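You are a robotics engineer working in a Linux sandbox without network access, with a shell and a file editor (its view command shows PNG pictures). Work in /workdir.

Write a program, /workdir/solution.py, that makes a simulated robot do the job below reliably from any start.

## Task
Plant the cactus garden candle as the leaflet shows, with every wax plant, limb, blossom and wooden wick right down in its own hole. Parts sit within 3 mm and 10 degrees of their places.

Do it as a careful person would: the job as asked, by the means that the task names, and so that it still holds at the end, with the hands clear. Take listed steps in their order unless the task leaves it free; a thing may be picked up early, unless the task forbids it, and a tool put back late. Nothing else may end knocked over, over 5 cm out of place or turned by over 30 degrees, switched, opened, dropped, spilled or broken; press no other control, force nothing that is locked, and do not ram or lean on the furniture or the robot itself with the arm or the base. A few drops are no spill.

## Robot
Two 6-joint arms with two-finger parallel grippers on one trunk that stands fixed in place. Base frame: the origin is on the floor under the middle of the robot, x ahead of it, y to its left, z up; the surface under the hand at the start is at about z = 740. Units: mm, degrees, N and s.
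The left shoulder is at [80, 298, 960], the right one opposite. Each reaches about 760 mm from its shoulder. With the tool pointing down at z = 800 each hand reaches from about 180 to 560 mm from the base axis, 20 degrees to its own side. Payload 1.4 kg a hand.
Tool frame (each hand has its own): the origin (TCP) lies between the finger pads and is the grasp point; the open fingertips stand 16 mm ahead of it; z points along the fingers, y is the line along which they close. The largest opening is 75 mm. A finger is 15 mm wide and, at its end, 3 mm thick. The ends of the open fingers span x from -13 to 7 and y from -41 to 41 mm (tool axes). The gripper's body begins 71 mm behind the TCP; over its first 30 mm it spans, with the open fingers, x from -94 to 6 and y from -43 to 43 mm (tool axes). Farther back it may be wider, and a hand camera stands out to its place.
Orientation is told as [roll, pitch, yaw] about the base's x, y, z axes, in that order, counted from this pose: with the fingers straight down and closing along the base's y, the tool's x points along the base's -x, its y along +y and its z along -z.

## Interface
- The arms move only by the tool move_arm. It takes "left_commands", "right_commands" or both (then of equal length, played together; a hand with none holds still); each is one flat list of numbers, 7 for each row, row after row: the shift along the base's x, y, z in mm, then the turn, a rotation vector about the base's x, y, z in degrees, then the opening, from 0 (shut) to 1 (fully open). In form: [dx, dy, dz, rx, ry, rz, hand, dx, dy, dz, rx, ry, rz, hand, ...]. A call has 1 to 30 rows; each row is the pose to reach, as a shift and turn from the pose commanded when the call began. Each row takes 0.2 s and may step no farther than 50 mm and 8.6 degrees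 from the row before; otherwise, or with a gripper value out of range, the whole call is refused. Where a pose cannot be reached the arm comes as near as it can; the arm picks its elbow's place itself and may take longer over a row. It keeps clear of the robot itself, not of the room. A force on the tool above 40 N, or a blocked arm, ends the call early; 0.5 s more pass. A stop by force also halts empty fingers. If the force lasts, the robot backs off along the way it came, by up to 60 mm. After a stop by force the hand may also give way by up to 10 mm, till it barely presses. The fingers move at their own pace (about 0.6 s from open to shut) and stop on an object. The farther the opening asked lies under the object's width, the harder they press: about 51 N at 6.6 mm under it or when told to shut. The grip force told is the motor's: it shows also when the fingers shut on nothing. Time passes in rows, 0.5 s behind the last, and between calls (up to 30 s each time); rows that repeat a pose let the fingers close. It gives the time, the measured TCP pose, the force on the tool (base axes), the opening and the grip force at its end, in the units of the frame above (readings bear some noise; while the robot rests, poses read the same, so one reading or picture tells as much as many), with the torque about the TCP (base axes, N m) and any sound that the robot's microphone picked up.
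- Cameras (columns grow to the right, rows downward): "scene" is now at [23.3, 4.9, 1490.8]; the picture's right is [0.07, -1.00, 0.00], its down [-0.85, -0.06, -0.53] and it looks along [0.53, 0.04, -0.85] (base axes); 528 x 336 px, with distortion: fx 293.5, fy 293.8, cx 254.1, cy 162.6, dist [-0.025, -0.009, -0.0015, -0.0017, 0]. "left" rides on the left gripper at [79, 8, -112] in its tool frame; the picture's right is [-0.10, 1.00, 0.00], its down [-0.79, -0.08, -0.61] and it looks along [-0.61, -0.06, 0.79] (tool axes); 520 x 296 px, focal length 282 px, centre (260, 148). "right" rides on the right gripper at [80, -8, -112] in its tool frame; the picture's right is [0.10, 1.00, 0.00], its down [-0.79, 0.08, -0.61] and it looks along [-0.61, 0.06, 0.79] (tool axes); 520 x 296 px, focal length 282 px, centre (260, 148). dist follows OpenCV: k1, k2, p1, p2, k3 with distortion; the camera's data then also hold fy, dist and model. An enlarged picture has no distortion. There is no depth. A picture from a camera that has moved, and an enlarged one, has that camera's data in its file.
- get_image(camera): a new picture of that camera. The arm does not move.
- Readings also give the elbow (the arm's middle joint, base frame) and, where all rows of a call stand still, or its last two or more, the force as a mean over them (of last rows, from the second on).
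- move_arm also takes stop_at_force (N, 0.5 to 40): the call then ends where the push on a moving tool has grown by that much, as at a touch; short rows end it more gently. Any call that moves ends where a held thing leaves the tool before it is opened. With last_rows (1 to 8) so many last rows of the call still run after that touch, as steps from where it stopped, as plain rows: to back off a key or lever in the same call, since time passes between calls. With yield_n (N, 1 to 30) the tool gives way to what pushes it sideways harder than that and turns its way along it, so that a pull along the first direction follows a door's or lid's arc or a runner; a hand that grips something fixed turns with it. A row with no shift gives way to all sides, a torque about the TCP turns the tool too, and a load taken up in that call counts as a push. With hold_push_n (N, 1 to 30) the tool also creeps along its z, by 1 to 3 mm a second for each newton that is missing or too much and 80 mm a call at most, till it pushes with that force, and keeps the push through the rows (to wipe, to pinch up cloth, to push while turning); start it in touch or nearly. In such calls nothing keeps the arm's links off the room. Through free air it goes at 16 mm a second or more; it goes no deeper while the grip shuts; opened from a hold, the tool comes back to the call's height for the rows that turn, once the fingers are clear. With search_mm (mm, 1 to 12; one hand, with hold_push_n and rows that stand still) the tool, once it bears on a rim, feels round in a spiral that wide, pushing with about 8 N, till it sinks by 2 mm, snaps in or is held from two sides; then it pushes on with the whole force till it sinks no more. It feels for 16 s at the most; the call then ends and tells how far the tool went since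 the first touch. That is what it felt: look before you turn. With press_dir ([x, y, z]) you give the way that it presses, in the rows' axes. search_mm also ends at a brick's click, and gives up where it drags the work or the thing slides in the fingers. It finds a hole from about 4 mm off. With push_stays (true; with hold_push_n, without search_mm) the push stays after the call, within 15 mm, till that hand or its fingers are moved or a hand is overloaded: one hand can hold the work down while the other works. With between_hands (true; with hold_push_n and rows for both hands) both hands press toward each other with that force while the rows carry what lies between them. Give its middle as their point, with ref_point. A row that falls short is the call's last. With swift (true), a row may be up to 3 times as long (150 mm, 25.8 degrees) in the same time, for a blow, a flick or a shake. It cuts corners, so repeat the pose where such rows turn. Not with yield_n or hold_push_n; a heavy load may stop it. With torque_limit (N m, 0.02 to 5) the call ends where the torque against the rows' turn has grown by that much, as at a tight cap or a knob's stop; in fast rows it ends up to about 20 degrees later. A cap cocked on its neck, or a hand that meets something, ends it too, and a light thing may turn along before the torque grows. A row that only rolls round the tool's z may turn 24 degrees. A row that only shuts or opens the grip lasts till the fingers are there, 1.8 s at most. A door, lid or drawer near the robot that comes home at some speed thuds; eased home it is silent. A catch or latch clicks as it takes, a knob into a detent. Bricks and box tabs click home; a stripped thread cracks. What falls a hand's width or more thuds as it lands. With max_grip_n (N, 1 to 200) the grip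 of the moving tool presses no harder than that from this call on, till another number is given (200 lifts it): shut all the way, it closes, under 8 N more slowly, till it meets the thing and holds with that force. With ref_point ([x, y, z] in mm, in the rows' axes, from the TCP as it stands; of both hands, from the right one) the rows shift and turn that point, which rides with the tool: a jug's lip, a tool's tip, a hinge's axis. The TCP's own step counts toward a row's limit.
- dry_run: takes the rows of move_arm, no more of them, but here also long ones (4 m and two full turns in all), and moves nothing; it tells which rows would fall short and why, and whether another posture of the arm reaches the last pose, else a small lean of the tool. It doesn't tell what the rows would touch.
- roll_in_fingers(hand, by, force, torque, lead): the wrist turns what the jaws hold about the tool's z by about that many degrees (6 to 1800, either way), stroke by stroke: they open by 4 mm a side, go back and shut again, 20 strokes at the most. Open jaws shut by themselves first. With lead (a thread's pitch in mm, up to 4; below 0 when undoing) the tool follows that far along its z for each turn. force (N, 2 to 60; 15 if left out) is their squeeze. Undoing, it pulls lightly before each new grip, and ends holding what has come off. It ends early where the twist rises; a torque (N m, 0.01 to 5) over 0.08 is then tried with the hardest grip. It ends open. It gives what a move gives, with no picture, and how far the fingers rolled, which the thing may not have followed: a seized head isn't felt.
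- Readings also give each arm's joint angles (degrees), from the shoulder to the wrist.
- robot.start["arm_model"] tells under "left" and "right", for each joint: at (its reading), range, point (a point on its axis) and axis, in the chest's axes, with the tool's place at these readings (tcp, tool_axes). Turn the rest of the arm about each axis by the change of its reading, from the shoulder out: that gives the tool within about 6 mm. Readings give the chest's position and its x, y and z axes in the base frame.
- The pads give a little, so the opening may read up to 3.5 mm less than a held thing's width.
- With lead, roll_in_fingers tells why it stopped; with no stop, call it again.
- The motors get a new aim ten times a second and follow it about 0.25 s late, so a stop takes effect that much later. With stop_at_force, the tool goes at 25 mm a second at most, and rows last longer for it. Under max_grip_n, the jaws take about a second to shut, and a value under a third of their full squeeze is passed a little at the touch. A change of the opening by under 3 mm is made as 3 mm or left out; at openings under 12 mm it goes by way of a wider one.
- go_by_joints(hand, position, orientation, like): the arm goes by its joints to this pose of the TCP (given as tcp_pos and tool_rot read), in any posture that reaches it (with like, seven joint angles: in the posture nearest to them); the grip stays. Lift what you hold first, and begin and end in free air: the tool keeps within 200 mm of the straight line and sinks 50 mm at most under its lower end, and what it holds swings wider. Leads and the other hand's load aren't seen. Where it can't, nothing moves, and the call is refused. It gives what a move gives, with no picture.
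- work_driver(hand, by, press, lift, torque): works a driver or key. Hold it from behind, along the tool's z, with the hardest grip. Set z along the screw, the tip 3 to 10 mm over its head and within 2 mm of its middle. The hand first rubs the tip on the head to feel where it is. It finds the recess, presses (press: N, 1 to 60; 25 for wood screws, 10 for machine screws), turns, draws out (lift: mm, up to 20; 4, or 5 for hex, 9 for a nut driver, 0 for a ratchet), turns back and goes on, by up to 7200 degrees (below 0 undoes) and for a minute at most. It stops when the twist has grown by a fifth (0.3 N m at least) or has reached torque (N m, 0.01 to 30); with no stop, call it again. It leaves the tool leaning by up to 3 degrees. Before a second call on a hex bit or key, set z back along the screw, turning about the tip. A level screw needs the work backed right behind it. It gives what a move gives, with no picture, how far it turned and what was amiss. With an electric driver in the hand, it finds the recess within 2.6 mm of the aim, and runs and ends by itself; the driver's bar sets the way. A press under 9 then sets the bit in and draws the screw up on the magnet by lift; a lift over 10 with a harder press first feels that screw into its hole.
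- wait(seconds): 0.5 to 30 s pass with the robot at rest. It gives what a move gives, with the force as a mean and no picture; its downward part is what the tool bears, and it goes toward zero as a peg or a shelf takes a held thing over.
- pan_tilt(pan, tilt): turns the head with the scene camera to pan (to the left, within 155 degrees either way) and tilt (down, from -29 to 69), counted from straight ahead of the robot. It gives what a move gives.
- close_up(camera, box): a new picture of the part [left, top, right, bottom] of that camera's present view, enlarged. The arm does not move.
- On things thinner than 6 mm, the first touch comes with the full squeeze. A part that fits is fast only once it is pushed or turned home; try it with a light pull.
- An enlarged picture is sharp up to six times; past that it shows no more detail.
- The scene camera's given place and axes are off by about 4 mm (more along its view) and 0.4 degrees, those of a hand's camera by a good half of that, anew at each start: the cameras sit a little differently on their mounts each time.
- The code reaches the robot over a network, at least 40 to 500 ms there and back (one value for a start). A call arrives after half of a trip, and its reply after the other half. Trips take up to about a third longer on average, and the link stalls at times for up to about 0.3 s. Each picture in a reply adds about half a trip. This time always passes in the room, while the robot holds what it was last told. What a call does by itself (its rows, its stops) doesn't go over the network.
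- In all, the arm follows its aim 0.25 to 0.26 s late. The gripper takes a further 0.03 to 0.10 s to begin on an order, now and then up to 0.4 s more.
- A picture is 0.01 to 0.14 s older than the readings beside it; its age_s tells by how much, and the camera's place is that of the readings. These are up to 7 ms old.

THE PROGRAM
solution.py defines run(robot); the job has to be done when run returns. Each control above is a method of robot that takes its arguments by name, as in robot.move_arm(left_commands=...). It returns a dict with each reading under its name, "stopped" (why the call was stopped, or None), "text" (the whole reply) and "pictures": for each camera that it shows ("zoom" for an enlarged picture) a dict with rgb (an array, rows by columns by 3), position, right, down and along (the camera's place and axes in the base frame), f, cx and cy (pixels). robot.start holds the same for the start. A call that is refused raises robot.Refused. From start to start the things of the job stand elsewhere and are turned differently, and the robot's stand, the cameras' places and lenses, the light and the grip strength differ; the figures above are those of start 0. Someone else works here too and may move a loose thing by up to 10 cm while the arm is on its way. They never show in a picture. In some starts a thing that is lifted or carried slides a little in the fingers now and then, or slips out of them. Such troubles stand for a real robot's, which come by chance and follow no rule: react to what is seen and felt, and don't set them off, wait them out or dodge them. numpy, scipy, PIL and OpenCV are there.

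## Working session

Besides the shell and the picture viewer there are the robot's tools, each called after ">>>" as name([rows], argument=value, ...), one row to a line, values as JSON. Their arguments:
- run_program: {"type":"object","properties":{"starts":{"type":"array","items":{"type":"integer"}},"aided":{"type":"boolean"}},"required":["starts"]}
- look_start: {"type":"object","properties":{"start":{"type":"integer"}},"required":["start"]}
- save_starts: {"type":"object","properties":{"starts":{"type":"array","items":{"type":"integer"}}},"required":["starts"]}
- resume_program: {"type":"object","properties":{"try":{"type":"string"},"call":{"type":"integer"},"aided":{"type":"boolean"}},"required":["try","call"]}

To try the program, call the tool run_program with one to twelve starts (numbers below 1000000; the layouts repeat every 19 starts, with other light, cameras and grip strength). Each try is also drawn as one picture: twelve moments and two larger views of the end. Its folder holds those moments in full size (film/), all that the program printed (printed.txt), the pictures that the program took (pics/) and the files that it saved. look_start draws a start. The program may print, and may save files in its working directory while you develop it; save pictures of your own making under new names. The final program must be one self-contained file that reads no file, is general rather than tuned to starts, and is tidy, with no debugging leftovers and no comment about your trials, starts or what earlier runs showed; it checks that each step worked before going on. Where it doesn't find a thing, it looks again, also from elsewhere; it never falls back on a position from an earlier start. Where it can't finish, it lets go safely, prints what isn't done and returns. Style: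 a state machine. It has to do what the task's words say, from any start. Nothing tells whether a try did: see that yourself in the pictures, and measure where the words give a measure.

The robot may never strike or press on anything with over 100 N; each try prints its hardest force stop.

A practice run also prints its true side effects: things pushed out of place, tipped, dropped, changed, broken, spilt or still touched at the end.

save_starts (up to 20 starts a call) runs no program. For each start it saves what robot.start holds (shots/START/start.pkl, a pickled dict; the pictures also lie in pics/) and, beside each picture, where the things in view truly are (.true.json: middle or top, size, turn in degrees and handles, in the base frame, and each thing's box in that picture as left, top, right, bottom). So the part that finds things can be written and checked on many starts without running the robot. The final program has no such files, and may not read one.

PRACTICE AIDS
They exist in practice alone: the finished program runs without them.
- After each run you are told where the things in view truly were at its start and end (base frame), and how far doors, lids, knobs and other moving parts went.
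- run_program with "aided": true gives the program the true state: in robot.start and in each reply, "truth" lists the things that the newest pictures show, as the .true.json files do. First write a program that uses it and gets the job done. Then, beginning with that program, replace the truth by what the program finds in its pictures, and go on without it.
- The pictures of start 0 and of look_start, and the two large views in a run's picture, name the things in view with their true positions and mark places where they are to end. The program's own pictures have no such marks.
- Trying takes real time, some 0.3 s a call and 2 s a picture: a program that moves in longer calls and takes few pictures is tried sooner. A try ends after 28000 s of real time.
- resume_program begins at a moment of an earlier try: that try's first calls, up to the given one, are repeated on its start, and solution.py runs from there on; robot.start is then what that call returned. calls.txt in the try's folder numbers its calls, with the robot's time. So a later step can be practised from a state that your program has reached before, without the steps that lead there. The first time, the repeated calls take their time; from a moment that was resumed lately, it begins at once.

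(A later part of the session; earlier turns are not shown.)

```bash
cd /workdir && cat src/25_shapes.py src/26_gripper.py src/28_terrain.py
```

```text
# --------------------------------------------------------------- the parts
# A part's frame has its origin on the top of its peg and z along its axis.
class Solid:
    """A convex body. Each corner may tell how far the true outline strays from it."""

    def __init__(self, points):
        points = np.asarray(points, float)
        hull = ConvexHull(points[:, :3])
        self.corners = points[hull.vertices, :3]
        self.stray = points[hull.vertices, 3] if points.shape[1] > 3 else np.zeros(len(hull.vertices))
        self.faces = points[hull.simplices, :3]
        self.planes = np.unique(hull.equations.round(4), axis=0)


def ring(z, rx, stray=0.2, ry=None, x=0.0):
    a = np.arange(20) * np.pi / 10
    return np.c_[x + rx * np.cos(a), (ry or rx) * np.sin(a), np.full(20, z), np.full(20, stray)]


def turned(*profile, x=0.0):
    """A round body from rows of height, radius and, if it is ragged, stray."""
    return Solid(np.vstack([ring(*row, x=x) for row in profile]))


def block(xs, ys, zs, stray=0.15):
    return Solid([(x, y, z, stray) for x in xs for y in ys for z in zs])


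def round_peg(stray=0.12):
    return turned((1, 3, stray), (-8, 3, stray), (-9, 2, stray))


def flat_peg(width, thickness):
    return Solid([(sx * (width / 2 - cut), sy * (thickness / 2 - cut), z, 0.15)
                  for sx in (-1, 1) for sy in (-1, 1) for z, cut in ((1, 0), (-8, 0), (-9, 1))])


def branch(x, z):
    across = np.vstack([ring(end, 7.3, 0.4) for end in (0, x)])[:, [2, 1, 0, 3]] + [0, 0, z - 17, 0]
    return [Solid(across), turned((z - 23, 6, 0.6), (z - 18, 8.5, 0.4), (z, 8.5, 0.3), x=x)]


def rosette(*head, stray=0.2):
    return [round_peg(stray), turned((0, 10.5, stray), (1.5, 13, stray), (3.5, 13, stray)),
            turned(*[(z, radius, 1) for z, radius in head])]


LEAVES = (4.5, 13.7), (7.5, 15.6), (12, 13.3), (17.5, 4.5)
SOLIDS = {
    "large barrel": [round_peg(), turned(*[(z, radius, 0.5) for z, radius in (
        (0, 17), (4, 21.7), (10, 24.4), (17, 24.7), (23, 23.6), (28, 21.3), (33, 16.3), (38, 5.5))])],
    "small barrel": [round_peg(), turned(*[(z, radius, 0.5) for z, radius in (
        (0, 12.8), (3, 16.4), (8, 18.3), (14, 18.6), (21, 16.2), (25, 11.5), (28, 5.5))])],
    "trunk": [flat_peg(12, 5), turned((0, 12.7, 0.4), (76, 12.7, 0.4), (82, 10.8, 0.4), (87, 6.5, 0.4)),
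              *branch(-32, 41), *branch(32, 53)],
    "large pad": [flat_peg(12, 5), Solid(np.vstack(
        [ring(z, rx, 0.6, ry) for z, rx, ry in ((0, 10, 5), (8, 16.5, 6.3), (18, 21.5, 7), (33, 24, 7))]
        + [ring(z, 6.8, 0.3, x=x) for z in (43, 52.6) for x in (-16, 16)]))],
    "small pad": [flat_peg(8, 4), Solid(np.vstack(
        [ring(z, rx, 0.3, ry, x) for z, rx, ry, x in ((0, 6, 3.6, 0), (7, 9.4, 4.6, 2), (16, 12.2, 5.2, 5.1),
                                                     (26, 10.6, 4.8, 7.8), (32.4, 4.4, 2.8, 9.8))]))],
    "wick": [block((-6, 6), (-1, 1), (-11, 23), 0.4)],
    "arm": [round_peg(), turned((0, 8.4, 0.3), (21, 8.5, 0.3), (27, 7.1, 0.3), (31, 3.8, 0.3))],
    "blossom": [round_peg(), turned((0, 7), (1.3, 9.3), (2.5, 9.3)),
                turned((3, 11, 0.8), (6, 10.5, 0.8), (11, 5.7, 0.8), (13, 2, 0.8))],
    "leafy rosette": rosette(*LEAVES),
    "pale rosette": rosette(*LEAVES, stray=3),
    "plump rosette": rosette((3, 14), (6, 15.4), (12, 11.4), (18, 4)),
    "rose": rosette((5, 13), (10, 15.4), (15, 11.9), (18, 5)),
}
# The radii of the smooth undersides of parts that are rough above.
SOLES = {"large barrel": 14, "small barrel": 10, "blossom": 8} | {kind: 11.5 for kind in SOLIDS if "rose" in kind}
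# The heights and radii of balls that come close to the ribbed parts.
BALLS = {"large barrel": (15.5, 23.5), "small barrel": (11.5, 17.7)}
MIDDLES = {kind: np.array([0, 0, max(solid.corners[:, 2].max() for solid in solids) / 2 - 3]) for kind, solids in SOLIDS.items()}
# In how many turns about its axis a part looks the same; a round one counts 36.
SYMMETRY = {kind: 36 for kind in SOLIDS} | {"trunk": 1, "small pad": 1, "large pad": 2, "wick": 2}
SPINS = {count: frame(axis_turn(2, np.arange(count) * 360 / count)) for count in (1, 2, 36)}
SIZES = {kind: np.linalg.norm(np.ptp(np.vstack([solid.corners for solid in solids]), axis=0)) for kind, solids in SOLIDS.items()}
PEGS = {kind: ROUND for kind in SOLIDS} | {"trunk": WIDE_SLOT, "large pad": WIDE_SLOT, "small pad": SHORT_SLOT, "wick": THIN_SLOT}
# The poses in which a part can sit in the trough or in a stand.
SEATS = {kind: np.array([frame(axis_turn(2, yaw + turn), at) for at, size, yaw in HOLES if size == PEGS[kind]
                         for turn in ((0, 180) if SYMMETRY[kind] == 1 else (0,))]) for kind in SOLIDS}


def attitudes(spins):
    """Turns of a part in steps of about 30 degrees, with so many degrees of spin about its axis."""
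    return [axis_turn(2, heading) @ axis_turn(1, tilt) @ axis_turn(2, spin)
            for tilt, headings in ((0, 1), (30, 8), (50, 12), (90, 16), (135, 10), (180, 1))
            for heading in np.arange(headings) * 360 / headings for spin in range(0, spins, 30)]


ATTITUDES = {1: attitudes(360), 2: attitudes(180), 36: attitudes(1)}


def unlike(kind, A, B):
    """Degrees between two turns of a part, as far as they can be told apart."""
    traces = np.einsum("ij,nji->n", A.T @ B, SPINS[SYMMETRY[kind]][:, :3, :3])
    cos = A[:, 2] @ B[:, 2] if SYMMETRY[kind] > 2 else (traces.max() - 1) / 2
    return np.degrees(np.arccos(np.clip(cos, -1, 1)))


def same_place(kind, A, B, distance, degrees):
    return np.linalg.norm(A[:3, 3] - B[:3, 3]) < distance and unlike(kind, A[:3, :3], B[:3, :3]) < degrees


# ------------------------------------------------------ the robot's outline
# A body is a list of solids with their frames.
def loft(*sections):
    """A solid through rectangles, each given as z, its two x and its two y."""
    return Solid([(x, y, z, 0.15) for z, xs, ys in sections for x in xs for y in ys])


def finger(side):
    """The pieces of one finger in the tool's frame, with the gripper shut."""
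    rows = [(16, (-4, 5.5), (0, 2)), (14, (-6.5, 6.7), (0, 2.4)), (-10, (-28, 6.7), (0.6, 6.8)),
            (-35, (-52, 6.7), (2.5, 15)), (-58, (-92, 6.7), (4, 26)), (-71, (-92, 6.7), (4, 26))]
    rows = [(z, xs, side * np.array(ys)) for z, xs, ys in rows]
    return [loft(*rows[:3]), loft(*rows[2:4]), loft(*rows[3:])]


def housing(side):
    """The gripper's case, its motor, and the camera on its stalk."""
    camera = frame(axis_turn(1, -37.6) @ axis_turn(2, 6 * side), [79.5, 8 * side, -112])
    stalk = (8 * side - 6, 8 * side + 6)
    return [block((-94, 6), (-43, 43), (-101, -71)), loft((-100, (-80, -8), (-36, 36)), (-205, (-80, -8), (-36, 36))),
            Solid(apply(camera, block((-12, 12), (-12, 12), (-23, 1)).corners)), block((-10, 85), stalk, (-130, -105))]


FINGERS = {side: finger(side) for side in (1, -1)}
HOUSING = {hand: housing(side) for hand, side in SIDE.items()}
LINKS = [block((-45, 45), (-42, 42), (-50, 305)),
         loft((-38, (-45, 275), (-35, 35)), (35, (-55, 275), (-35, 35)), (80, (-30, 70), (-40, 40))),
         block((-30, 108), (-34, 34), (-34, 86))]
SHOULDER = block((-58, 58), (-58, 58), (-80, 45))


def gripper(hand, tool, opening):
    return ([(solid, tool @ frame(p=[0, side * opening / 2, 0])) for side in FINGERS for solid in FINGERS[side]]
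            + [(solid, tool) for solid in HOUSING[hand]])


# ------------------------------------------------------ heights and spacing
GRID_CORNER, GRID_SHAPE = np.array([-330, -660]), (660, 1320)
WALLS = 628.0
MARGINS = 1.5 ** np.arange(10)
TIERS = 4
FIXTURES = ([block((-222.5, 102.5), (-405, 405), (TABLE, BOARD))]
            + [block((x - 13, x + 13), (y - 13, y + 13), (BOARD, STAND_TOP)) for x, y, _ in STANDS]
            + [block((-57.5, 57.5), (-135, 135), (BOARD, WAX))]
            + [block((s * 53, s * 57.5), (-135, 135), (BOARD, RIM)) for s in (1, -1)]
            + [block((-57.5, 57.5), (s * 130.5, s * 135), (BOARD, RIM)) for s in (1, -1)])


def cells(X):
    i, j = (np.clip((X[..., k] - GRID_CORNER[k]).astype(np.int32), 0, GRID_SHAPE[k] - 1) for k in (0, 1))
    return i * GRID_SHAPE[1] + j


def raise_ground(heights, body):
    """A copy of a map of millimetres over the table, with the top of a body added."""
    heights = heights.copy()
    for solid, pose in body:
        corners = apply(pose, solid.corners)[:, :2] - GRID_CORNER
        low, high = (np.clip(v, 0, GRID_SHAPE).astype(int) for v in (corners.min(0) - 1, corners.max(0) + 2))
        window = np.s_[low[0]:high[0], low[1]:high[1]]
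        planes = solid.planes @ inverse(pose)
        upward = planes[:, 2] >= 0
        xy = np.moveaxis(np.mgrid[window], 0, -1) + GRID_CORNER + 0.5
        z = (0.2 - xy @ planes[:, :2].T - planes[:, 3]) / (planes[:, 2] + np.where(upward, 1e-4, -1e-4))
        top, bottom = z[..., upward].min(-1), z[..., ~upward].max(-1)
        heights[window] = np.maximum(heights[window], np.clip(np.where(top >= bottom, top - TABLE, 0), 0, 255).round())
    return heights


GROUND = raise_ground(np.zeros(GRID_SHAPE, np.uint8), [(solid, np.eye(4)) for solid in FIXTURES])


def ground_at(X, heights=GROUND):
    return TABLE + heights.ravel()[cells(X)]


def gaps(X, solid, pose):
    """About how far the points lie outside a solid."""
    planes = (solid.planes @ inverse(pose)).astype(np.float32)
    return (planes[:, :3] @ X.reshape(-1, 3).T.astype(np.float32) + planes[:, 3:]).max(0).reshape(X.shape[:-1])


def hidden(X, eye, heights=GROUND, body=()):
    """Which points the ground or a body hides from an eye."""
    ray = np.asarray(eye) - X
    way = X[..., None, :] + unit(ray)[..., None, :] * np.arange(2, 110, 3.0)[:, None]
    found = (way[..., 2] < ground_at(way, heights) - 0.5).any(-1)
    for solid, pose in body:
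        planes = solid.planes @ inverse(pose)
        slope = ray @ planes[:, :3].T + 1e-9
        share = -(X @ planes[:, :3].T + planes[:, 3]) / slope
        found |= np.where(slope < 0, share, 0).max(-1).clip(0) < np.where(slope > 0, share, 1).min(-1).clip(None, 1)
    return found


class Cloud:
    """Points on the skin of some solids, each with the number of the margin that it needs at the least."""

    def __init__(self, solids, spacing, margin):
        shares = np.array([(a, b, 12 - a - b) for a in range(13) for b in range(13 - a)]) / 12
        X = np.vstack([solid.corners for solid in solids] + [(shares @ solid.faces).reshape(-1, 3) for solid in solids])
        tree, covered, kept = cKDTree(X), np.zeros(len(X), bool), []
        for k, radius in enumerate(spacing(X) + np.zeros(len(X))):
            if not covered[k]:
                kept.append(k)
                covered[tree.query_ball_point(X[k], radius)] = True
        self.points = X[kept]
        self.needs = np.rint(np.log(margin(self.points) + np.zeros(len(kept))) / np.log(MARGINS[1])).astype(int).clip(0, 6)


def from_tips(X):
    return np.hypot(np.maximum(np.abs(X[:, 0]) - 6, 0), 16 - X[:, 2])


def gripper_cloud(solids):
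    return Cloud(solids, lambda X: 2.9 + 0.15 * from_tips(X), lambda X: 0.8 + 0.04 * from_tips(X))


FINGER_CLOUDS = {side: gripper_cloud(solids) for side, solids in FINGERS.items()}
HOUSING_CLOUDS = {hand: gripper_cloud(solids) for hand, solids in HOUSING.items()}
LINK_CLOUDS = [Cloud([solid], lambda X: 45, lambda X: 8) for solid in LINKS]
PART_CLOUDS = {kind: Cloud(solids, lambda X: 5, lambda X: 1.5) for kind, solids in SOLIDS.items()}


def gripper_points(hand, opening):
    """Points of the gripper in the tool's frame for one or more openings, and the margins that they need."""
    clouds = FINGER_CLOUDS | {0: HOUSING_CLOUDS[hand]}
    points = [cloud.points + np.multiply.outer(opening, [[0, side / 2, 0]]) for side, cloud in clouds.items()]
    return np.concatenate(points, axis=-2), np.concatenate([cloud.needs for cloud in clouds.values()])


def room_from(X, needs, body):
    """For each set of points, how many tiers of margin it keeps from a body: 0 is too near."""
    least, margins = np.full(len(X), np.inf), np.broadcast_to(MARGINS[needs], X.shape[:2])
    middle = X[:, ::8].mean(1)
    reach = np.linalg.norm(X[:1] - middle[:1, None], axis=-1).max(initial=0) + 60
    for solid, pose in body:
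        near = (least >= 1) & (gaps(middle, solid, pose) < reach)
        if near.any():
            least[near] = np.minimum(least[near], (gaps(X[near], solid, pose) / margins[near]).min(1))
    return np.searchsorted(MARGINS[:TIERS], least, side="right")


def room_from_gripper(X, needs, hand, openings):
    """Tiers of margin for sets of points in a tool's frame, each with its own opening of that gripper."""
    folded = X.copy()
    folded[..., 1] = np.abs(X[..., 1]) - openings[:, None] / 2
    return np.minimum(room_from(folded, needs, [(solid, np.eye(4)) for solid in FINGERS[1]]),
                      room_from(X, needs, [(solid, np.eye(4)) for solid in HOUSING[hand]]))


class Terrain:
    """What a hand has to keep clear of: a map of heights, the walls, and one more body."""

    def __init__(self, heights, body):
        self.heights, self.body, self.levels = heights, body, []
        grown, done = heights, 0
        for margin in MARGINS:
            more = int(round(margin)) - done
            offsets = np.arange(-more, more + 1)
            grown, done = cv2.dilate(grown, (np.hypot(offsets, offsets[:, None]) < more + 0.5).astype(np.uint8)), done + more
            self.levels.append(grown.ravel())
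        self.levels = np.concatenate(self.levels)

    def room(self, X, needs):
        """For each set of points, how many tiers of margin it keeps: 0 is too near."""
        needs = np.broadcast_to(needs, X.shape[:2])
        tiers, index = np.zeros(len(X), int), cells(X) + needs.astype(np.int32) * self.heights.size
        alive = np.flatnonzero((np.abs(X[..., 1]) < WALLS).all(1))
        for tier in range(TIERS):
            floor = self.levels[index[alive] + tier * self.heights.size] + (TABLE + MARGINS[needs[alive] + tier])
            alive = alive[(X[alive, :, 2] >= floor).all(1)]
            tiers[alive] += 1
        clear = tiers > 0
        tiers[clear] = np.minimum(tiers[clear], room_from(X[clear], needs[clear], self.body))
        return tiers
```

```bash
cd /workdir && cat src/30_view.py
```

```text
# ----------------------------------------------------------------- pictures
# Each colour runs from its chroma in plain light to that in light thrown back by wood and wax.
COLOURS = {"blue": (-0.35 + 0.32j, -0.17 + 0.1j), "purple": (0.38 + 0.62j, 0.6 + 0.45j),
           "pink": (0.72 + 0.4j, 0.95 + 0.3j), "red": (1.0 + 0.03j, 1.4 - 0.1j), "brown": (0.55 - 0.46j, 0.75 - 0.62j),
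           "orange": (0.62 - 1.0j, 0.95 - 1.3j), "yellow": (0.16 - 1.1j, 0.4 - 1.7j),
           "lime": (-0.13 - 0.82j, 0.03 - 1.15j), "green": (-0.72 - 0.58j, -0.3 - 0.75j),
           "teal": (-0.72 - 0.05j, -0.45 - 0.25j), "plain": (0j, 0.33 - 0.47j)}
BOARD_CHROMA = 0.08 - 0.11j


def off_colour(chroma, colour):
    a, b = COLOURS[colour]
    along = (chroma - a) / (b - a)
    return abs(b - a) * np.abs(along - np.clip(along.real, 0, 1))


def alike(a, b):
    """Whether two colours may be taken for each other."""
    return a == b or {a, b} in ({"green", "lime"}, {"green", "teal"}, {"lime", "yellow"}, {"pink", "red"},
                                {"pink", "purple"}, {"orange", "brown"}, {"teal", "blue"})


def colour_cast(views):
    """The cast of a camera, from how it shows the board."""
    X = np.array([(x, y, BOARD) for x in range(-200, -70, 10) for y in range(-390, 400, 10)])
    chroma = np.concatenate([view.chroma[tuple(view.project(X[view.shows(X, 2)]).astype(int).T[::-1])] + view.cast
                             for view in views]) - BOARD_CHROMA
    chroma = chroma[np.abs(chroma) < 0.16]
    return complex(np.median(chroma.real), np.median(chroma.imag)) if len(chroma) > 50 else 0j


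def given_pose(picture):
    u, _, vt = np.linalg.svd(np.array([picture["right"], picture["down"], picture["along"]]).T)
    return frame(u @ vt, picture["position"])


class View:
    """A picture with the place of its camera."""

    def __init__(self, picture, pose, cast=0j):
        self.rgb, self.f, self.cast = np.asarray(picture["rgb"]), picture["f"], cast
        self.centre = np.array([picture["cx"], picture["cy"]], float)
        self.size = np.array(self.rgb.shape[1::-1])
        self.given, self.pose, self.slack = given_pose(picture), pose, 1.0
        self.hand, self.robot = None, []

    @cached_property
    def chroma(self):
        """Colour apart from brightness: red over green as the real part, blue over green as the imaginary one."""
        logs = np.log(cv2.GaussianBlur(self.rgb.astype(np.float32), (0, 0), 0.8) + 4)
        return (logs[..., 0] - logs[..., 1] + 1j * (logs[..., 2] - logs[..., 1]) - self.cast).astype(np.complex64)

    @cached_property
    def nearest(self):
        """How far each pixel's chroma lies from the nearest colour of a part."""
        return np.min([off_colour(self.chroma, colour) for colour in COLOURS if colour != "plain"], axis=0)

    @cached_property
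    def plain(self):
        return off_colour(self.chroma, "plain")

    @property
    def eye(self):
        return self.pose[:3, 3]

    def project(self, X, pose=None):
        Y = apply(inverse(self.pose if pose is None else pose), X)
        return self.centre + self.f * Y[..., :2] / np.maximum(Y[..., 2:], 1)

    def rays(self, uv):
        d = (np.asarray(uv, float) - self.centre) / self.f
        return unit(np.concatenate([d, np.ones_like(d[..., :1])], -1)) @ self.pose[:3, :3].T

    def ground(self, uv, z):
        d = self.rays(uv)
        return self.eye + d * (z - self.eye[2]) / d[..., 2:]

    def scale(self, X):
        """Pixels to the millimetre at these places."""
        return self.f / np.maximum((X - self.eye) @ self.pose[:3, 2], 1)

    def shows(self, X, border=0):
        uv = self.project(X)
        return ((uv > border) & (uv < self.size - border)).all(-1) & (self.scale(X) < self.f / 30)


def dark_spots(rgb, size):
    """Column, row and area of the dark spots up to that size on even ground."""
    grey = cv2.GaussianBlur(rgb[..., :2].mean(2).astype(np.float32), (0, 0), 0.6)
    ground = cv2.morphologyEx(grey, cv2.MORPH_CLOSE, np.ones((size, size)))
    dark = 1 - grey / (ground + 1)
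    labels, _ = ndimage.label((dark > 0.22) & (ground > 50))
    spots = []
    for label, (rows, cols) in enumerate(ndimage.find_objects(labels), 1):
        window = np.s_[max(rows.start - 3, 0):rows.stop + 3, max(cols.start - 3, 0):cols.stop + 3]
        spot = (labels[window] == label).astype(np.uint8)
        extent = (rows.stop - rows.start, cols.stop - cols.start)
        if spot.shape != (extent[0] + 6, extent[1] + 6) or max(extent) > 2.5 * size or spot.sum() < 4:
            continue
        near = cv2.dilate(spot, np.ones((3, 3))) > 0
        ring = grey[window][(cv2.dilate(spot, np.ones((5, 5))) > 0) & ~near]
        peak = dark[window][near].max()
        if peak > 0.3 and ring.min() > 0.72 * np.median(ring):
            weight = np.clip(dark[window] / peak - 0.3, 0, 0.4) * near / 0.4
            row, col = ndimage.center_of_mass(weight)
            spots.append((cols.start - 2.5 + col, rows.start - 2.5 + row, weight.sum()))
    return np.array(spots).reshape(-1, 3)


def dark_mouths(view, holes, sizes):
    """Middles and areas in pixels of the dark parts of chamfered holes, and the sine of the view's slope."""
    sight = unit(holes - view.eye)
    sine = np.maximum(-sight[:, 2], 0.05)
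    away = unit(sight * [1, 1, 0])
    hidden = CHAMFER * np.maximum(np.sqrt(1 - sine ** 2) / sine - 1, 0)
    share = np.maximum(1 - hidden * (np.abs(away[:, :2]) / sizes).max(1), 0.01)
    area = sizes.prod(1) * np.where(sizes[:, 0] == sizes[:, 1], np.pi / 4, 1) * share * sine
    slant = sight @ view.pose[:3, 2]
    return holes + away * hidden[:, None] / 2 - [0, 0, CHAMFER], area * view.scale(holes) ** 2 / np.maximum(slant, 0.3), sine


def find_trough(points):
    """The board's frame from dark spots that were laid out at the height of the wax."""
    spots, holes = points @ [1, 1j, 0], MARKS[:len(TROUGH_HOLES)] @ [1, 1j, 0]
    tree, best = cKDTree(points[:, :2]), (0, None)
    for a, b in ((5, 10), (0, 2), (6, 9)):
        factors = (spots[:, None] - spots) / (holes[a] - holes[b])
        for i, j in np.argwhere(np.abs(np.abs(factors) - 1) < 0.05):
            laid = (np.append(holes, 0) - holes[a]) * factors[i, j] + spots[i]
            misses = tree.query(np.c_[laid.real, laid.imag][:-1])[0]
            score = np.maximum(1 - (misses / 4) ** 2, 0).sum()
            if score > best[0]:
                best = score, frame(axis_turn(2, np.angle(factors[i, j], deg=True)), [laid[-1].real, laid[-1].imag, 0])
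    return best[1] if best[0] > 7 else None


class Calibration:
    """Learns a camera's errors from the holes of the trough and the stands.

    model(reading, x) gives the camera's frames for rows x of errors. These have
    a lasting part of about `spread`, and a part of about `play` that differs
    from picture to picture.
    """

    def __init__(self, model, spread, play):
        self.model, self.spread, self.play = model, np.array(spread, float), np.array(play, float)
        self.prior = np.zeros(len(spread))
        self.errors, self.doubt = self.prior.copy(), np.diag(self.spread ** 2)
        self.sightings = []

    def linearise(self, reading, view, X):
        steps = np.vstack([np.zeros(len(self.errors)), 0.01 * np.eye(len(self.errors))])
        uv = view.project(X, self.model(reading, self.errors + steps))
        return uv[0], np.moveaxis(uv[1:] - uv[0], 0, -1) / 0.01

    def match(self, reading, view, free):
        """Pairs the free holes with dark spots, by the largest set of pairs that agree."""
        X, areas, sine = dark_mouths(view, MARKS, MARK_SIZES)
        seen = free & view.shows(X, -25) & (sine > 0.22) & (areas > 3)
        if not seen.any():
            return X[:0], X[:0, :2]
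        X, areas = X[seen], areas[seen]
        spots = dark_spots(view.rgb, int(np.clip(9 * view.scale(X).max(), 11, 61)) | 1)
        uv, J = self.linearise(reading, view, X)
        fits = (spots[:, 2] > 0.5 * areas[:, None]) & (spots[:, 2] < 1.5 * areas[:, None] + 12)
        noise = (0.4 + 0.5 * np.sqrt(self.doubt[0, 0])) ** 2 * np.eye(2)

        def misfits(x, doubt):
            S = np.linalg.inv(J @ doubt @ J.transpose(0, 2, 1) + noise)
            miss = spots[:, :2] - (uv + J @ x)[:, None]
            return miss, S, np.where(fits, np.einsum("nmi,nij,nmj->nm", miss, S, miss), np.inf)

        def grow(i, j):
            x, doubt, pairs, cost = 0 * self.errors, self.doubt + np.diag(self.play ** 2), {}, 0
            while True:
                miss, S, misfit = misfits(x, doubt)
                if pairs:
                    misfit[list(pairs)] = misfit[:, list(pairs.values())] = np.inf
                    i, j = np.unravel_index(misfit.argmin(), misfit.shape)
                if misfit[i, j] > 14:
                    return len(pairs) - cost / 20, pairs
                gain = doubt @ J[i].T @ S[i]
                x, doubt, cost = x + gain @ miss[i, j], doubt - gain @ J[i] @ doubt, cost + misfit[i, j]
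                pairs[i] = j

        first = misfits(0 * self.errors, self.doubt + np.diag(self.play ** 2))[2]
        seeds = sorted(map(tuple, np.argwhere(first < 14)), key=lambda pair: first[pair])
        best, tried = (0, {}), set()
        for seed in seeds[:40]:
            if seed not in tried:
                grown = grow(*seed)
                tried |= set(grown[1].items())
                best = max(best, grown, key=lambda found: found[0])
        return X[list(best[1])], spots[list(best[1].values()), :2]

    def weigh(self, reading, view, X, seen):
        """Slopes and misses of one picture, and the weights that allow for its play."""
        uv, J = self.linearise(reading, view, X)
        J, miss = J.reshape(-1, len(self.errors)), (seen - uv).ravel()
        noise = np.repeat(0.15 ** 2 + (0.08 * view.scale(X)) ** 2, 2)
        play = J * self.play ** 2 @ J.T
        left = noise * np.linalg.solve(play + J @ self.doubt @ J.T + np.diag(noise), miss)
        return J, miss, np.linalg.inv(play + np.diag(noise + left ** 2))

    def learn(self, reading, view, free):
        """Takes in a picture; gives the errors at that picture and the number of holes found."""
        X, seen = self.match(reading, view, free)
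        if len(X) < (2 if len(self.sightings) > 4 else 7):
            return self.errors, 0
        if len(X) > 3:
            self.sightings = self.sightings[:12] + self.sightings[12:][-24:] + [(reading, view, X, seen)]
            for _ in range(4 if len(self.sightings) < 8 else 1):
                H, g = np.diag(self.spread ** -2.0), (self.prior - self.errors) / self.spread ** 2
                for J, miss, W in [self.weigh(*sighting) for sighting in self.sightings]:
                    H, g = H + J.T @ W @ J, g + J.T @ W @ miss
                self.doubt = np.linalg.inv(H)
                self.errors = self.errors + self.doubt @ g
        J, miss, W = self.weigh(reading, view, X, seen)
        return self.errors + self.play ** 2 * (J.T @ W @ miss), len(X)
```

```bash
cd /workdir && cat src/35_fit.py
```

```text
# ------------------------------------------------- finding a part's outline
def disc(radius):
    offsets = np.arange(-int(radius), int(radius) + 1)
    return (np.hypot(offsets, offsets[:, None]) <= radius + 0.3).astype(np.uint8)


def morph(mask, operation, radius):
    return cv2.morphologyEx(mask.astype(np.uint8), operation, disc(radius)) > 0


def filled(mask, area):
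    """A mask without its holes of up to so many pixels."""
    _, labels, stats, _ = cv2.connectedComponentsWithStats((~mask).astype(np.uint8), connectivity=4)
    return mask | (stats[:, cv2.CC_STAT_AREA] <= area)[labels]


def detail(view, scale):
    """The strength of fine edges."""
    grey = np.log(view.rgb.mean(2).astype(np.float32) + 12)
    sigma = max(0.15 * scale, 0.7)
    fine = np.abs(cv2.GaussianBlur(grey, (0, 0), sigma) - cv2.GaussianBlur(grey, (0, 0), 2.2 * sigma))
    return cv2.GaussianBlur(fine, (0, 0), 1.5 * sigma)


def segment(view, colour, scale, leeway):
    """The pixels of a colour, and those that are of no part's colour. White stands out by its creases alone."""
    if colour == "white":
        fine = detail(view, scale)
        pale = (np.abs(view.chroma - BOARD_CHROMA) < 0.2) & (view.rgb.max(2) > 0.3 * np.percentile(view.rgb, 80))
        creases = pale & (fine > 2.4 * np.percentile(fine, 30) + 0.003)
        leaves = filled(morph(creases, cv2.MORPH_CLOSE, 0.5 * scale), 25 * scale ** 2)
        inside = morph(morph(leaves, cv2.MORPH_OPEN, 2 * scale + 2.5), cv2.MORPH_ERODE, max(0.55 * scale, 2))
    else:
        off = off_colour(view.chroma, colour)
        inside = filled((off < view.plain) & (off < 0.5) & (off <= view.nearest + leeway), 20 * scale ** 2)
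    if colour == "brown":
        inside = morph(morph(inside, cv2.MORPH_OPEN, 1), cv2.MORPH_DILATE, 1 + scale / 6)
    return inside, ~inside & (view.plain < view.nearest + leeway) & (view.rgb.max(2) > 28)


def silhouette(view, body, grow=0.0):
    """The pixels that a body covers if it is grown by some millimetres."""
    mask = np.zeros(view.size[::-1], np.uint8)
    for solid, pose in body:
        X = apply(pose, solid.corners)
        depth = (X - view.eye) @ view.pose[:3, 2]
        if depth.max() > 20:
            ahead, behind = depth > 15, depth <= 15
            share = (depth[ahead, None] - 15) / (depth[ahead, None] - depth[behind])
            cuts = X[ahead, None] + share[..., None] * (X[behind] - X[ahead, None])
            uv = view.project(np.vstack([X[ahead], cuts.reshape(-1, 3)])) - 0.5
            hull = cv2.convexHull((16 * uv.clip(-20000, 20000)).astype(np.int32))
            cv2.fillConvexPoly(mask, hull, 1, shift=4)
            if grow:
                cv2.polylines(mask, [hull], True, 1, int(min(2 * grow * view.f / max(depth.mean(), 100), 200)) + 1, shift=4)
    return mask > 0


def sample(image, uv):
    return cv2.remap(image, uv[None].astype(np.float32) - 0.5, None, cv2.INTER_LINEAR, borderMode=cv2.BORDER_REPLICATE)[0]


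def distance_to(mask):
    return np.minimum(cv2.distanceTransform((~mask).astype(np.uint8), cv2.DIST_L2, 5), 1000)


class Sight:
    """What a picture tells of a part: pixels that are `inside` it, pixels that are `outside`, and neither.

    Among `cluttered` pixels other things may have the part's colour.
    """

    def __init__(self, view, inside, outside, cluttered=False):
        self.view, self.inside, self.outside = view, inside, outside
        depth = np.where(outside, distance_to(~outside) - 0.5, 0.5 - distance_to(outside))
        smooth = cv2.GaussianBlur(depth, (0, 0), 2)
        self.fields = np.dstack([cv2.GaussianBlur(depth, (0, 0), 0.7), cv2.Sobel(smooth, -1, 1, 0),
                                 cv2.Sobel(smooth, -1, 0, 1), distance_to(inside)])
        self.rim = np.argwhere(inside & ~morph(inside, cv2.MORPH_ERODE, 1) & ~np.asarray(cluttered))[:, ::-1] + 0.5


class Outline:
    """The outline of some solids in a sight, moved by some millimetres in the picture.

    Its two comparisons give places on it, the ways in the picture that mend them, their
    misses in millimetres, the misses that are to be expected, and the lengths that they stand for.
    """

    def __init__(self, sight, solids, pose, shift):
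        self.sight, view = sight, sight.view
        ends, strays, self.firsts = [], [], []
        for solid in solids:
            X = apply(pose, solid.corners)
            order = cv2.convexHull(view.project(X).astype(np.float32), returnPoints=False)[:, 0]
            pairs = np.stack([order, np.roll(order, -1)], 1)
            self.firsts.append(sum(map(len, ends)))
            ends.append(X[pairs])
            strays.append(solid.stray[pairs].mean(1))
        self.ends, self.scale = np.vstack(ends), view.scale(pose[:3, 3])
        self.strays = np.concatenate(strays) + 0.7 / self.scale
        uv = view.project(self.ends) + shift * self.scale
        self.starts, self.steps = uv[:, 0], uv[:, 1] - uv[:, 0] + 1e-9
        self.normals = unit(self.steps[:, ::-1] * [1, -1])

    def beyond(self, pixels):
        """How far pixels lie beyond each edge, and beyond each solid."""
        edges = (pixels @ self.normals.T - (self.normals * self.starts).sum(1)) / self.scale
        return edges, np.maximum.reduceat(edges, self.firsts, axis=1)

    def places(self, edge, share):
        return self.ends[edge, 0] + share[:, None] * (self.ends[edge, 1] - self.ends[edge, 0])

    def against_edges(self):
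        """Compares the visible outline with the edge of the outside pixels."""
        view, lengths = self.sight.view, np.linalg.norm(self.steps, axis=1) / self.scale
        at = np.arange(0.6, lengths.sum(), 1.2)
        edge = np.searchsorted(lengths.cumsum(), at)
        share = 1 - (lengths.cumsum()[edge] - at) / lengths[edge]
        X, pixels = self.places(edge, share), self.starts[edge] + share[:, None] * self.steps[edge]
        depth, *slope, _ = sample(self.sight.fields, pixels).T
        outward = unit(np.stack(slope, 1) + 1e-9)
        bordered = sample(self.sight.fields, pixels - depth[:, None] * outward)[:, 3] < 1.5 + 0.25 * self.scale
        seen = (self.beyond(pixels)[1].min(1) > -0.1) & ((pixels > 1) & (pixels < view.size - 1)).all(1)
        seen[seen] = ~hidden(X[seen], view.eye)
        miss, allowed = depth / self.scale, 0.4 + 1.6 * self.strays[edge]
        self.tally = np.array([seen, seen & bordered & (np.abs(miss) < allowed), seen & (miss > allowed + 0.5)]).sum(1)
        used = seen & ((miss > 0) | (bordered & ((outward * self.normals[edge]).sum(1) > 0.5)))
        return X[used], -outward[used], miss[used], self.strays[edge[used]], 1.2

    def against_rim(self, reach):
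        """Compares the outline with those inside pixels near it that it leaves bare."""
        rim, around = self.sight.rim, reach * self.scale
        rim = rim[((rim > self.starts.min(0) - around) & (rim < self.starts.max(0) + around)).all(1)]
        stride = max(int(self.scale), 1, len(rim) // 400)
        rim = rim[::stride]
        edges, solids = self.beyond(rim)
        left = (solids.min(1) > 0) & (solids.min(1) < reach)
        owner = np.searchsorted(self.firsts, np.arange(len(self.ends)), side="right") - 1
        edge = np.where(owner == solids[left].argmin(1)[:, None], edges[left], -np.inf).argmax(1)
        share = ((rim[left] - self.starts[edge]) * self.steps[edge]).sum(1) / (self.steps[edge] ** 2).sum(1)
        return (self.places(edge, share.clip(0, 1)), self.normals[edge], solids[left].min(1), self.strays[edge],
                stride / self.scale)


class Fit:
    """The pose of some solids that suits the sights best, within `reach` millimetres of a guess.

    The guess holds within `spread`: millimetres along, and degrees about, the axes of the frame `about`.
    `agree` and `clash` are the shares of the outline that lie on a seen edge and on plain background.
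    """

    def __init__(self, solids, sights, guess, about, spread, reach):
        slack = np.concatenate([spread] + [[sight.view.slack] * 2 for sight in sights])
        x, local = np.zeros(len(slack)), inverse(about) @ guess
        for blur in reach * np.array([1, 1, 0.7, 0.7, 0.5, 0.5, 0.3, 0.3, 0.2, 0.1, 0.1, 0.05, 0, 0, 0, 0]):
            pivot, tally, spill = about @ twist(x[:6]), np.zeros(3), 0
            H, g = np.diag(slack ** -2.0), -x / slack ** 2
            for k, sight in enumerate(sights):
                view, own = sight.view, slice(6 + 2 * k, 8 + 2 * k)
                outline = Outline(sight, solids, pivot @ local, x[own])
                edges, rim = outline.against_edges(), outline.against_rim(5 + 1.5 * blur)
                tally, spill = tally + outline.tally, spill + rim[4] * (rim[2] > 1 + 2 * rim[3]).sum()
                for (X, way, miss, stray, length), firm in ((edges, edges[2] > 0), (rim, False)):
                    slant = (way * (view.project(X) - view.centre)).sum(1) / view.f
                    push = np.column_stack([way, -slant]) @ view.pose[:3, :3].T
                    J = np.zeros((len(X), len(x)))
                    J[:, :3], J[:, own] = push @ about[:3, :3], way
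                    J[:, 3:6] = np.radians(np.cross(X - pivot[:3, 3], push)) @ about[:3, :3]
                    trust = 1 / (1 + (miss / (3 * stray + 0.5 * blur)) ** 2)
                    weight = length / 4 / (stray + 0.1 * blur) ** 2 * np.where(firm, trust, 0.65 * trust ** 2)
                    H, g = H + J.T @ (J * weight[:, None]), g + J.T @ (miss * weight)
            x = x + np.linalg.solve(H + np.diag(0.02 * H.diagonal() + 0.03), g)
        self.pose, self.shifts = about @ twist(x[:6]) @ local, x[6:].reshape(-1, 2)
        self.slacks = np.sqrt(np.linalg.inv(H).diagonal()[6:]).reshape(-1, 2).max(1)
        self.agree, self.clash, self.spill = np.append(tally[1:], spill / 1.2) / (tally[0] + 10)
        self.merit = self.agree - 2.5 * self.clash - 0.5 * min(self.spill, 0.4)


def rib_axis(sights, centre, radius):
    """The line through the centre of a ball on which its ribs meet, or None."""
    normals, weights = [], []
    for sight in sights:
        view, scale = sight.view, sight.view.scale(centre)
        grey = np.log(cv2.GaussianBlur(view.rgb[..., 1].astype(np.float32), (0, 0), max(0.2 * scale, 0.8)) + 12)
        doubled = (cv2.Sobel(grey, -1, 1, 0) + 1j * cv2.Sobel(grey, -1, 0, 1)) ** 2
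        rows, cols = (index[::int(scale ** 2) + 1] for index in np.nonzero(morph(sight.inside, cv2.MORPH_ERODE, 1.5 * scale)))
        across = np.sqrt(ndimage.gaussian_filter(doubled, 0.6 * scale)[rows, cols]) * scale + 1e-9
        pixels = np.c_[cols, rows] + 0.5
        rays = view.rays(pixels)
        planes = np.cross(rays, view.rays(pixels + unit(np.c_[-across.imag, across.real])))
        near = view.eye + rays * (rays @ (centre - view.eye))[:, None] - centre
        depth = radius ** 2 - (near ** 2).sum(1)
        hit = depth > 0.2 * radius ** 2
        outward = (near[hit] - rays[hit] * np.sqrt(depth[hit, None])) / radius
        normals.append(unit(planes[hit] - outward * (planes[hit] * outward).sum(1, keepdims=True)))
        weights.append(np.minimum(np.abs(across[hit]), 0.6) ** 2)
    normals, weights, axis = np.vstack(normals), np.concatenate(weights), np.zeros(3)
    for width in (1, 0.7, 0.5, 0.4, 0.3, 0.25, 0.2, 0.2):
        trust = weights / (1 + (normals @ axis / width) ** 2) ** 2
        axis = np.linalg.eigh(normals.T @ (normals * trust[:, None]))[1][:, 0]
    return axis if len(normals) > 10 * radius and trust.sum() > 0.4 * weights.sum() else None


def smooth_sole(kind, sights, pose):
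    """Above 0 if the sights are smooth where the part would show its underside, below 0 if they are rough there."""
    votes = []
    for sight in sights:
        view = sight.view
        sole = silhouette(view, [(turned((0, SOLES[kind]), (0.1, SOLES[kind])), pose)])
        whole = silhouette(view, [(solid, pose) for solid in SOLIDS[kind]]) & sight.inside
        bare = sole & whole & ~silhouette(view, [(SOLIDS[kind][0], pose)], 1.5)
        facing = unit(pose[:3, 3] - view.eye) @ pose[:3, 2]
        if facing > 0.2 and bare.sum() > 50 and (whole & ~sole).sum() > 50:
            fine = detail(view, 2.5 * view.scale(pose[:3, 3]))
            ratio = np.percentile(fine[bare], 80) / (np.percentile(fine[whole & ~sole], 80) + 1e-6)
            votes.append(facing * np.clip(1.6 - 3 * ratio, -1, 1))
    return np.mean(votes or 0)


def upended(pose, centre, axis):
    """The pose turned about a point by the least that lays the part's axis along `axis`."""
    R = Rotation.align_vectors([axis], [pose[:3, 2]])[0].as_matrix()
    return frame(R, centre - R @ centre) @ pose


def fit_part(kind, sights, guess, shift, turn, reach, about=None):
    """The fit of a part that is known within `shift` millimetres and `turn` degrees, about its middle or another frame."""
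    def fit(pose, turn, reach):
        spread = np.r_[np.zeros(3) + shift, np.zeros(3) + turn]
        return Fit(SOLIDS[kind], sights, pose, frame(p=apply(pose, MIDDLES[kind])) if about is None else about, spread, reach)

    best = fit(guess, turn, reach)
    if kind in BALLS and about is None:
        centre = apply(best.pose, BALLS[kind][0] * UP)
        axis = rib_axis(sights, centre, BALLS[kind][1])
        if axis is not None and np.min(turn) > 7:
            best = fit(upended(best.pose, centre, axis * np.sign(axis @ guess[:3, 2])), 1.0, 2)
        elif axis is not None:
            best.merit -= np.clip(np.linalg.norm(np.cross(axis, best.pose[:3, 2])) - 0.15, 0, 0.25)
    if kind in SOLES and about is None:
        best.merit += 0.4 * smooth_sole(kind, sights, best.pose)
    return best


def rest_height(kind, pose):
    """How far a part has to rise so that it rests on the ground, there or a little to one side."""
    X = apply(pose, PART_CLOUDS[kind].points) + 3 * CROSS[:, None] * [1, 1, 0]
    return min(np.percentile(ground_at(X) - X[..., 2], 99, axis=1), key=abs)


def guesses(kind, sight, blob, count):
    """Poses, unlike each other, in which a part covers much of a blob in the sight and little else."""
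    view, (rows, cols) = sight.view, np.nonzero(blob)
    spot = view.ground([cols.mean(), rows.mean()], BOARD + 15)
    shrink = min(0.6 / view.scale(spot), 1.0)
    slopes = (view.project(spot + np.eye(3)) - view.project(spot)) * shrink
    corners = [solid.corners - MIDDLES[kind] for solid in SOLIDS[kind]]
    half = int(np.linalg.norm(np.vstack(corners), axis=1).max() * np.linalg.norm(slopes, 2)) + 2
    corner = np.array([cols.min(), rows.min()]) * shrink - 1.4 * half
    size = (np.array([np.ptp(cols), np.ptp(rows)]) * shrink + 2.8 * half + 2).astype(int)
    worth = cv2.GaussianBlur((blob & sight.inside) - np.float32(1.3) * sight.outside, (0, 0), 0.4 / shrink)
    worth = cv2.warpAffine(worth.astype(np.float32), np.c_[shrink * np.eye(2), 0.5 * shrink - 0.5 - corner], tuple(size))
    found = []
    for R in ATTITUDES[SYMMETRY[kind]]:
        shape = np.zeros((2 * half + 1, 2 * half + 1), np.uint8)
        for X in corners:
            cv2.fillConvexPoly(shape, cv2.convexHull((16 * (0.96 * X @ R.T @ slopes + half)).astype(np.int32)), 1, shift=4)
        _, score, _, at = cv2.minMaxLoc(cv2.matchTemplate(worth, shape.astype(np.float32), cv2.TM_CCORR))
        found.append((score * (1.04 if R[2, 2] > 0.99 else 1), (np.add(at, half + 0.5) + corner) / shrink, R))
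    poses = []
    for _, uv, R in sorted(found, key=lambda entry: -entry[0]):
        if all(unlike(kind, R, pose[:3, :3]) > 40 for pose in poses):
            heights = np.arange(TABLE, RIM + 60, 2.0)
            tries = frame(R, view.ground(uv, heights[:, None]) - R @ MIDDLES[kind])
            poses.append(next((pose for pose in tries if rest_height(kind, pose) < 2), tries[-1]))
        if len(poses) == count:
            break
    return poses


def search_part(kind, sights, starts):
    """The best fit of a part that lies near the starting poses, or sits in a stand there."""
    def lying(pose, turn, bonus=0.0):
        fit = fit_part(kind, sights, pose, 10, turn, 8)
        rise = rest_height(kind, fit.pose)
        if rise > 4 or bonus and rise > -6:
            fit = fit_part(kind, sights, shifted(fit.pose, rise * UP), np.array([8, 8, 0.1]), turn, 3 + abs(rise) / 2)
        fit.merit += bonus - 0.02 * min(abs(rest_height(kind, fit.pose)), 8)
        return fit

    fits, round_part = [lying(pose, 20) for pose in starts], SYMMETRY[kind] > 2
    best = max(fits, key=lambda fit: fit.merit).pose
    for axis in range(1 if round_part else 3):
        fits.append(lying(best @ frame(p=MIDDLES[kind]) @ frame(axis_turn(axis, 180)) @ frame(p=-MIDDLES[kind]), 20))
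    fits.append(lying(max(fits, key=lambda fit: fit.merit).pose, 8, 0.02))
    if round_part:
        fits.append(lying(upended(best, apply(best, MIDDLES[kind]), UP), 0.3, 0.08))
    middles = apply(np.array(starts + [best]), MIDDLES[kind])
    for seat in SEATS[kind][cdist(SEATS[kind][:, :2, 3], middles[:, :2]).min(1) < 30]:
        fits.append(fit_part(kind, sights, seat, 0.3, 1.0, 3))
        fits[-1].merit += 0.08
    return max(fits, key=lambda fit: fit.merit)


# ---------------------------------------------------------------- the leaflet
LEAFLET = [block((-210, 210), (0, 299), (-6, 1))]
INK = [(-196, 181, -87, 167), (-186, 217, -77, 202), (-59, 54, 50, 40), (75, 37, 196, 37), (75, 91, 196, 91),
       (75, 37, 75, 91), (196, 37, 196, 91), (-195, 285, 30, 285), (72, 129, 196, 129), (-60, 250, -60, 264),
       (75, 250, 75, 264), (0, 205, 0, 228), (0, 75, 0, 100)]
PAPER = [(-55, 22, 195, 22), (-190, 232, -80, 228), (60, 285, 200, 285), (75, 106, 196, 106), (-190, 150, -80, 150),
         (67, 20, 67, 110), (-55, 120, 55, 120)]


def find_leaflet(view):
    """The frame of the leaflet, which leans behind the trough, from the larger marks of its print."""
    def poses(rows):
        R = axis_turn(2, rows[..., 2]) @ axis_turn(1, 30) @ np.array([[0, 0, -1], [-1, 0, 0], [0, 1, 0]])
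        return frame(R, rows * [1, 1, 0] + [0, 0, TABLE])

    ink, paper = (np.vstack([np.linspace((a, b, 0), (c, d, 0), 7) for a, b, c, d in lines]) for lines in (INK, PAPER))
    grey = view.rgb.min(2).astype(np.float32)
    dark = 1 - grey / (cv2.morphologyEx(grey, cv2.MORPH_CLOSE, np.ones((25, 25))) + 1)
    best, chance = np.array([160.0, 0, 0]), np.random.default_rng(0)
    for spread, blur in ((180, 3.5), (40, 2.5), (12, 1.5), (4, 1)):
        rows = best + chance.uniform(-1, 1, (3000, 3)) * spread * [0.5, 1, 0.12]
        image = cv2.GaussianBlur(dark, (0, 0), blur)
        shades = [cv2.remap(image, view.project(apply(poses(rows), X)).astype(np.float32) - 0.5, None, cv2.INTER_LINEAR)
                  for X in (ink, paper)]
        scores = np.sqrt(shades[0].clip(0)).mean(1) - np.sqrt(shades[1].clip(0)).mean(1)
        best = rows[scores.argmax()]
    return poses(best) if scores.max() > 0.25 else None
```

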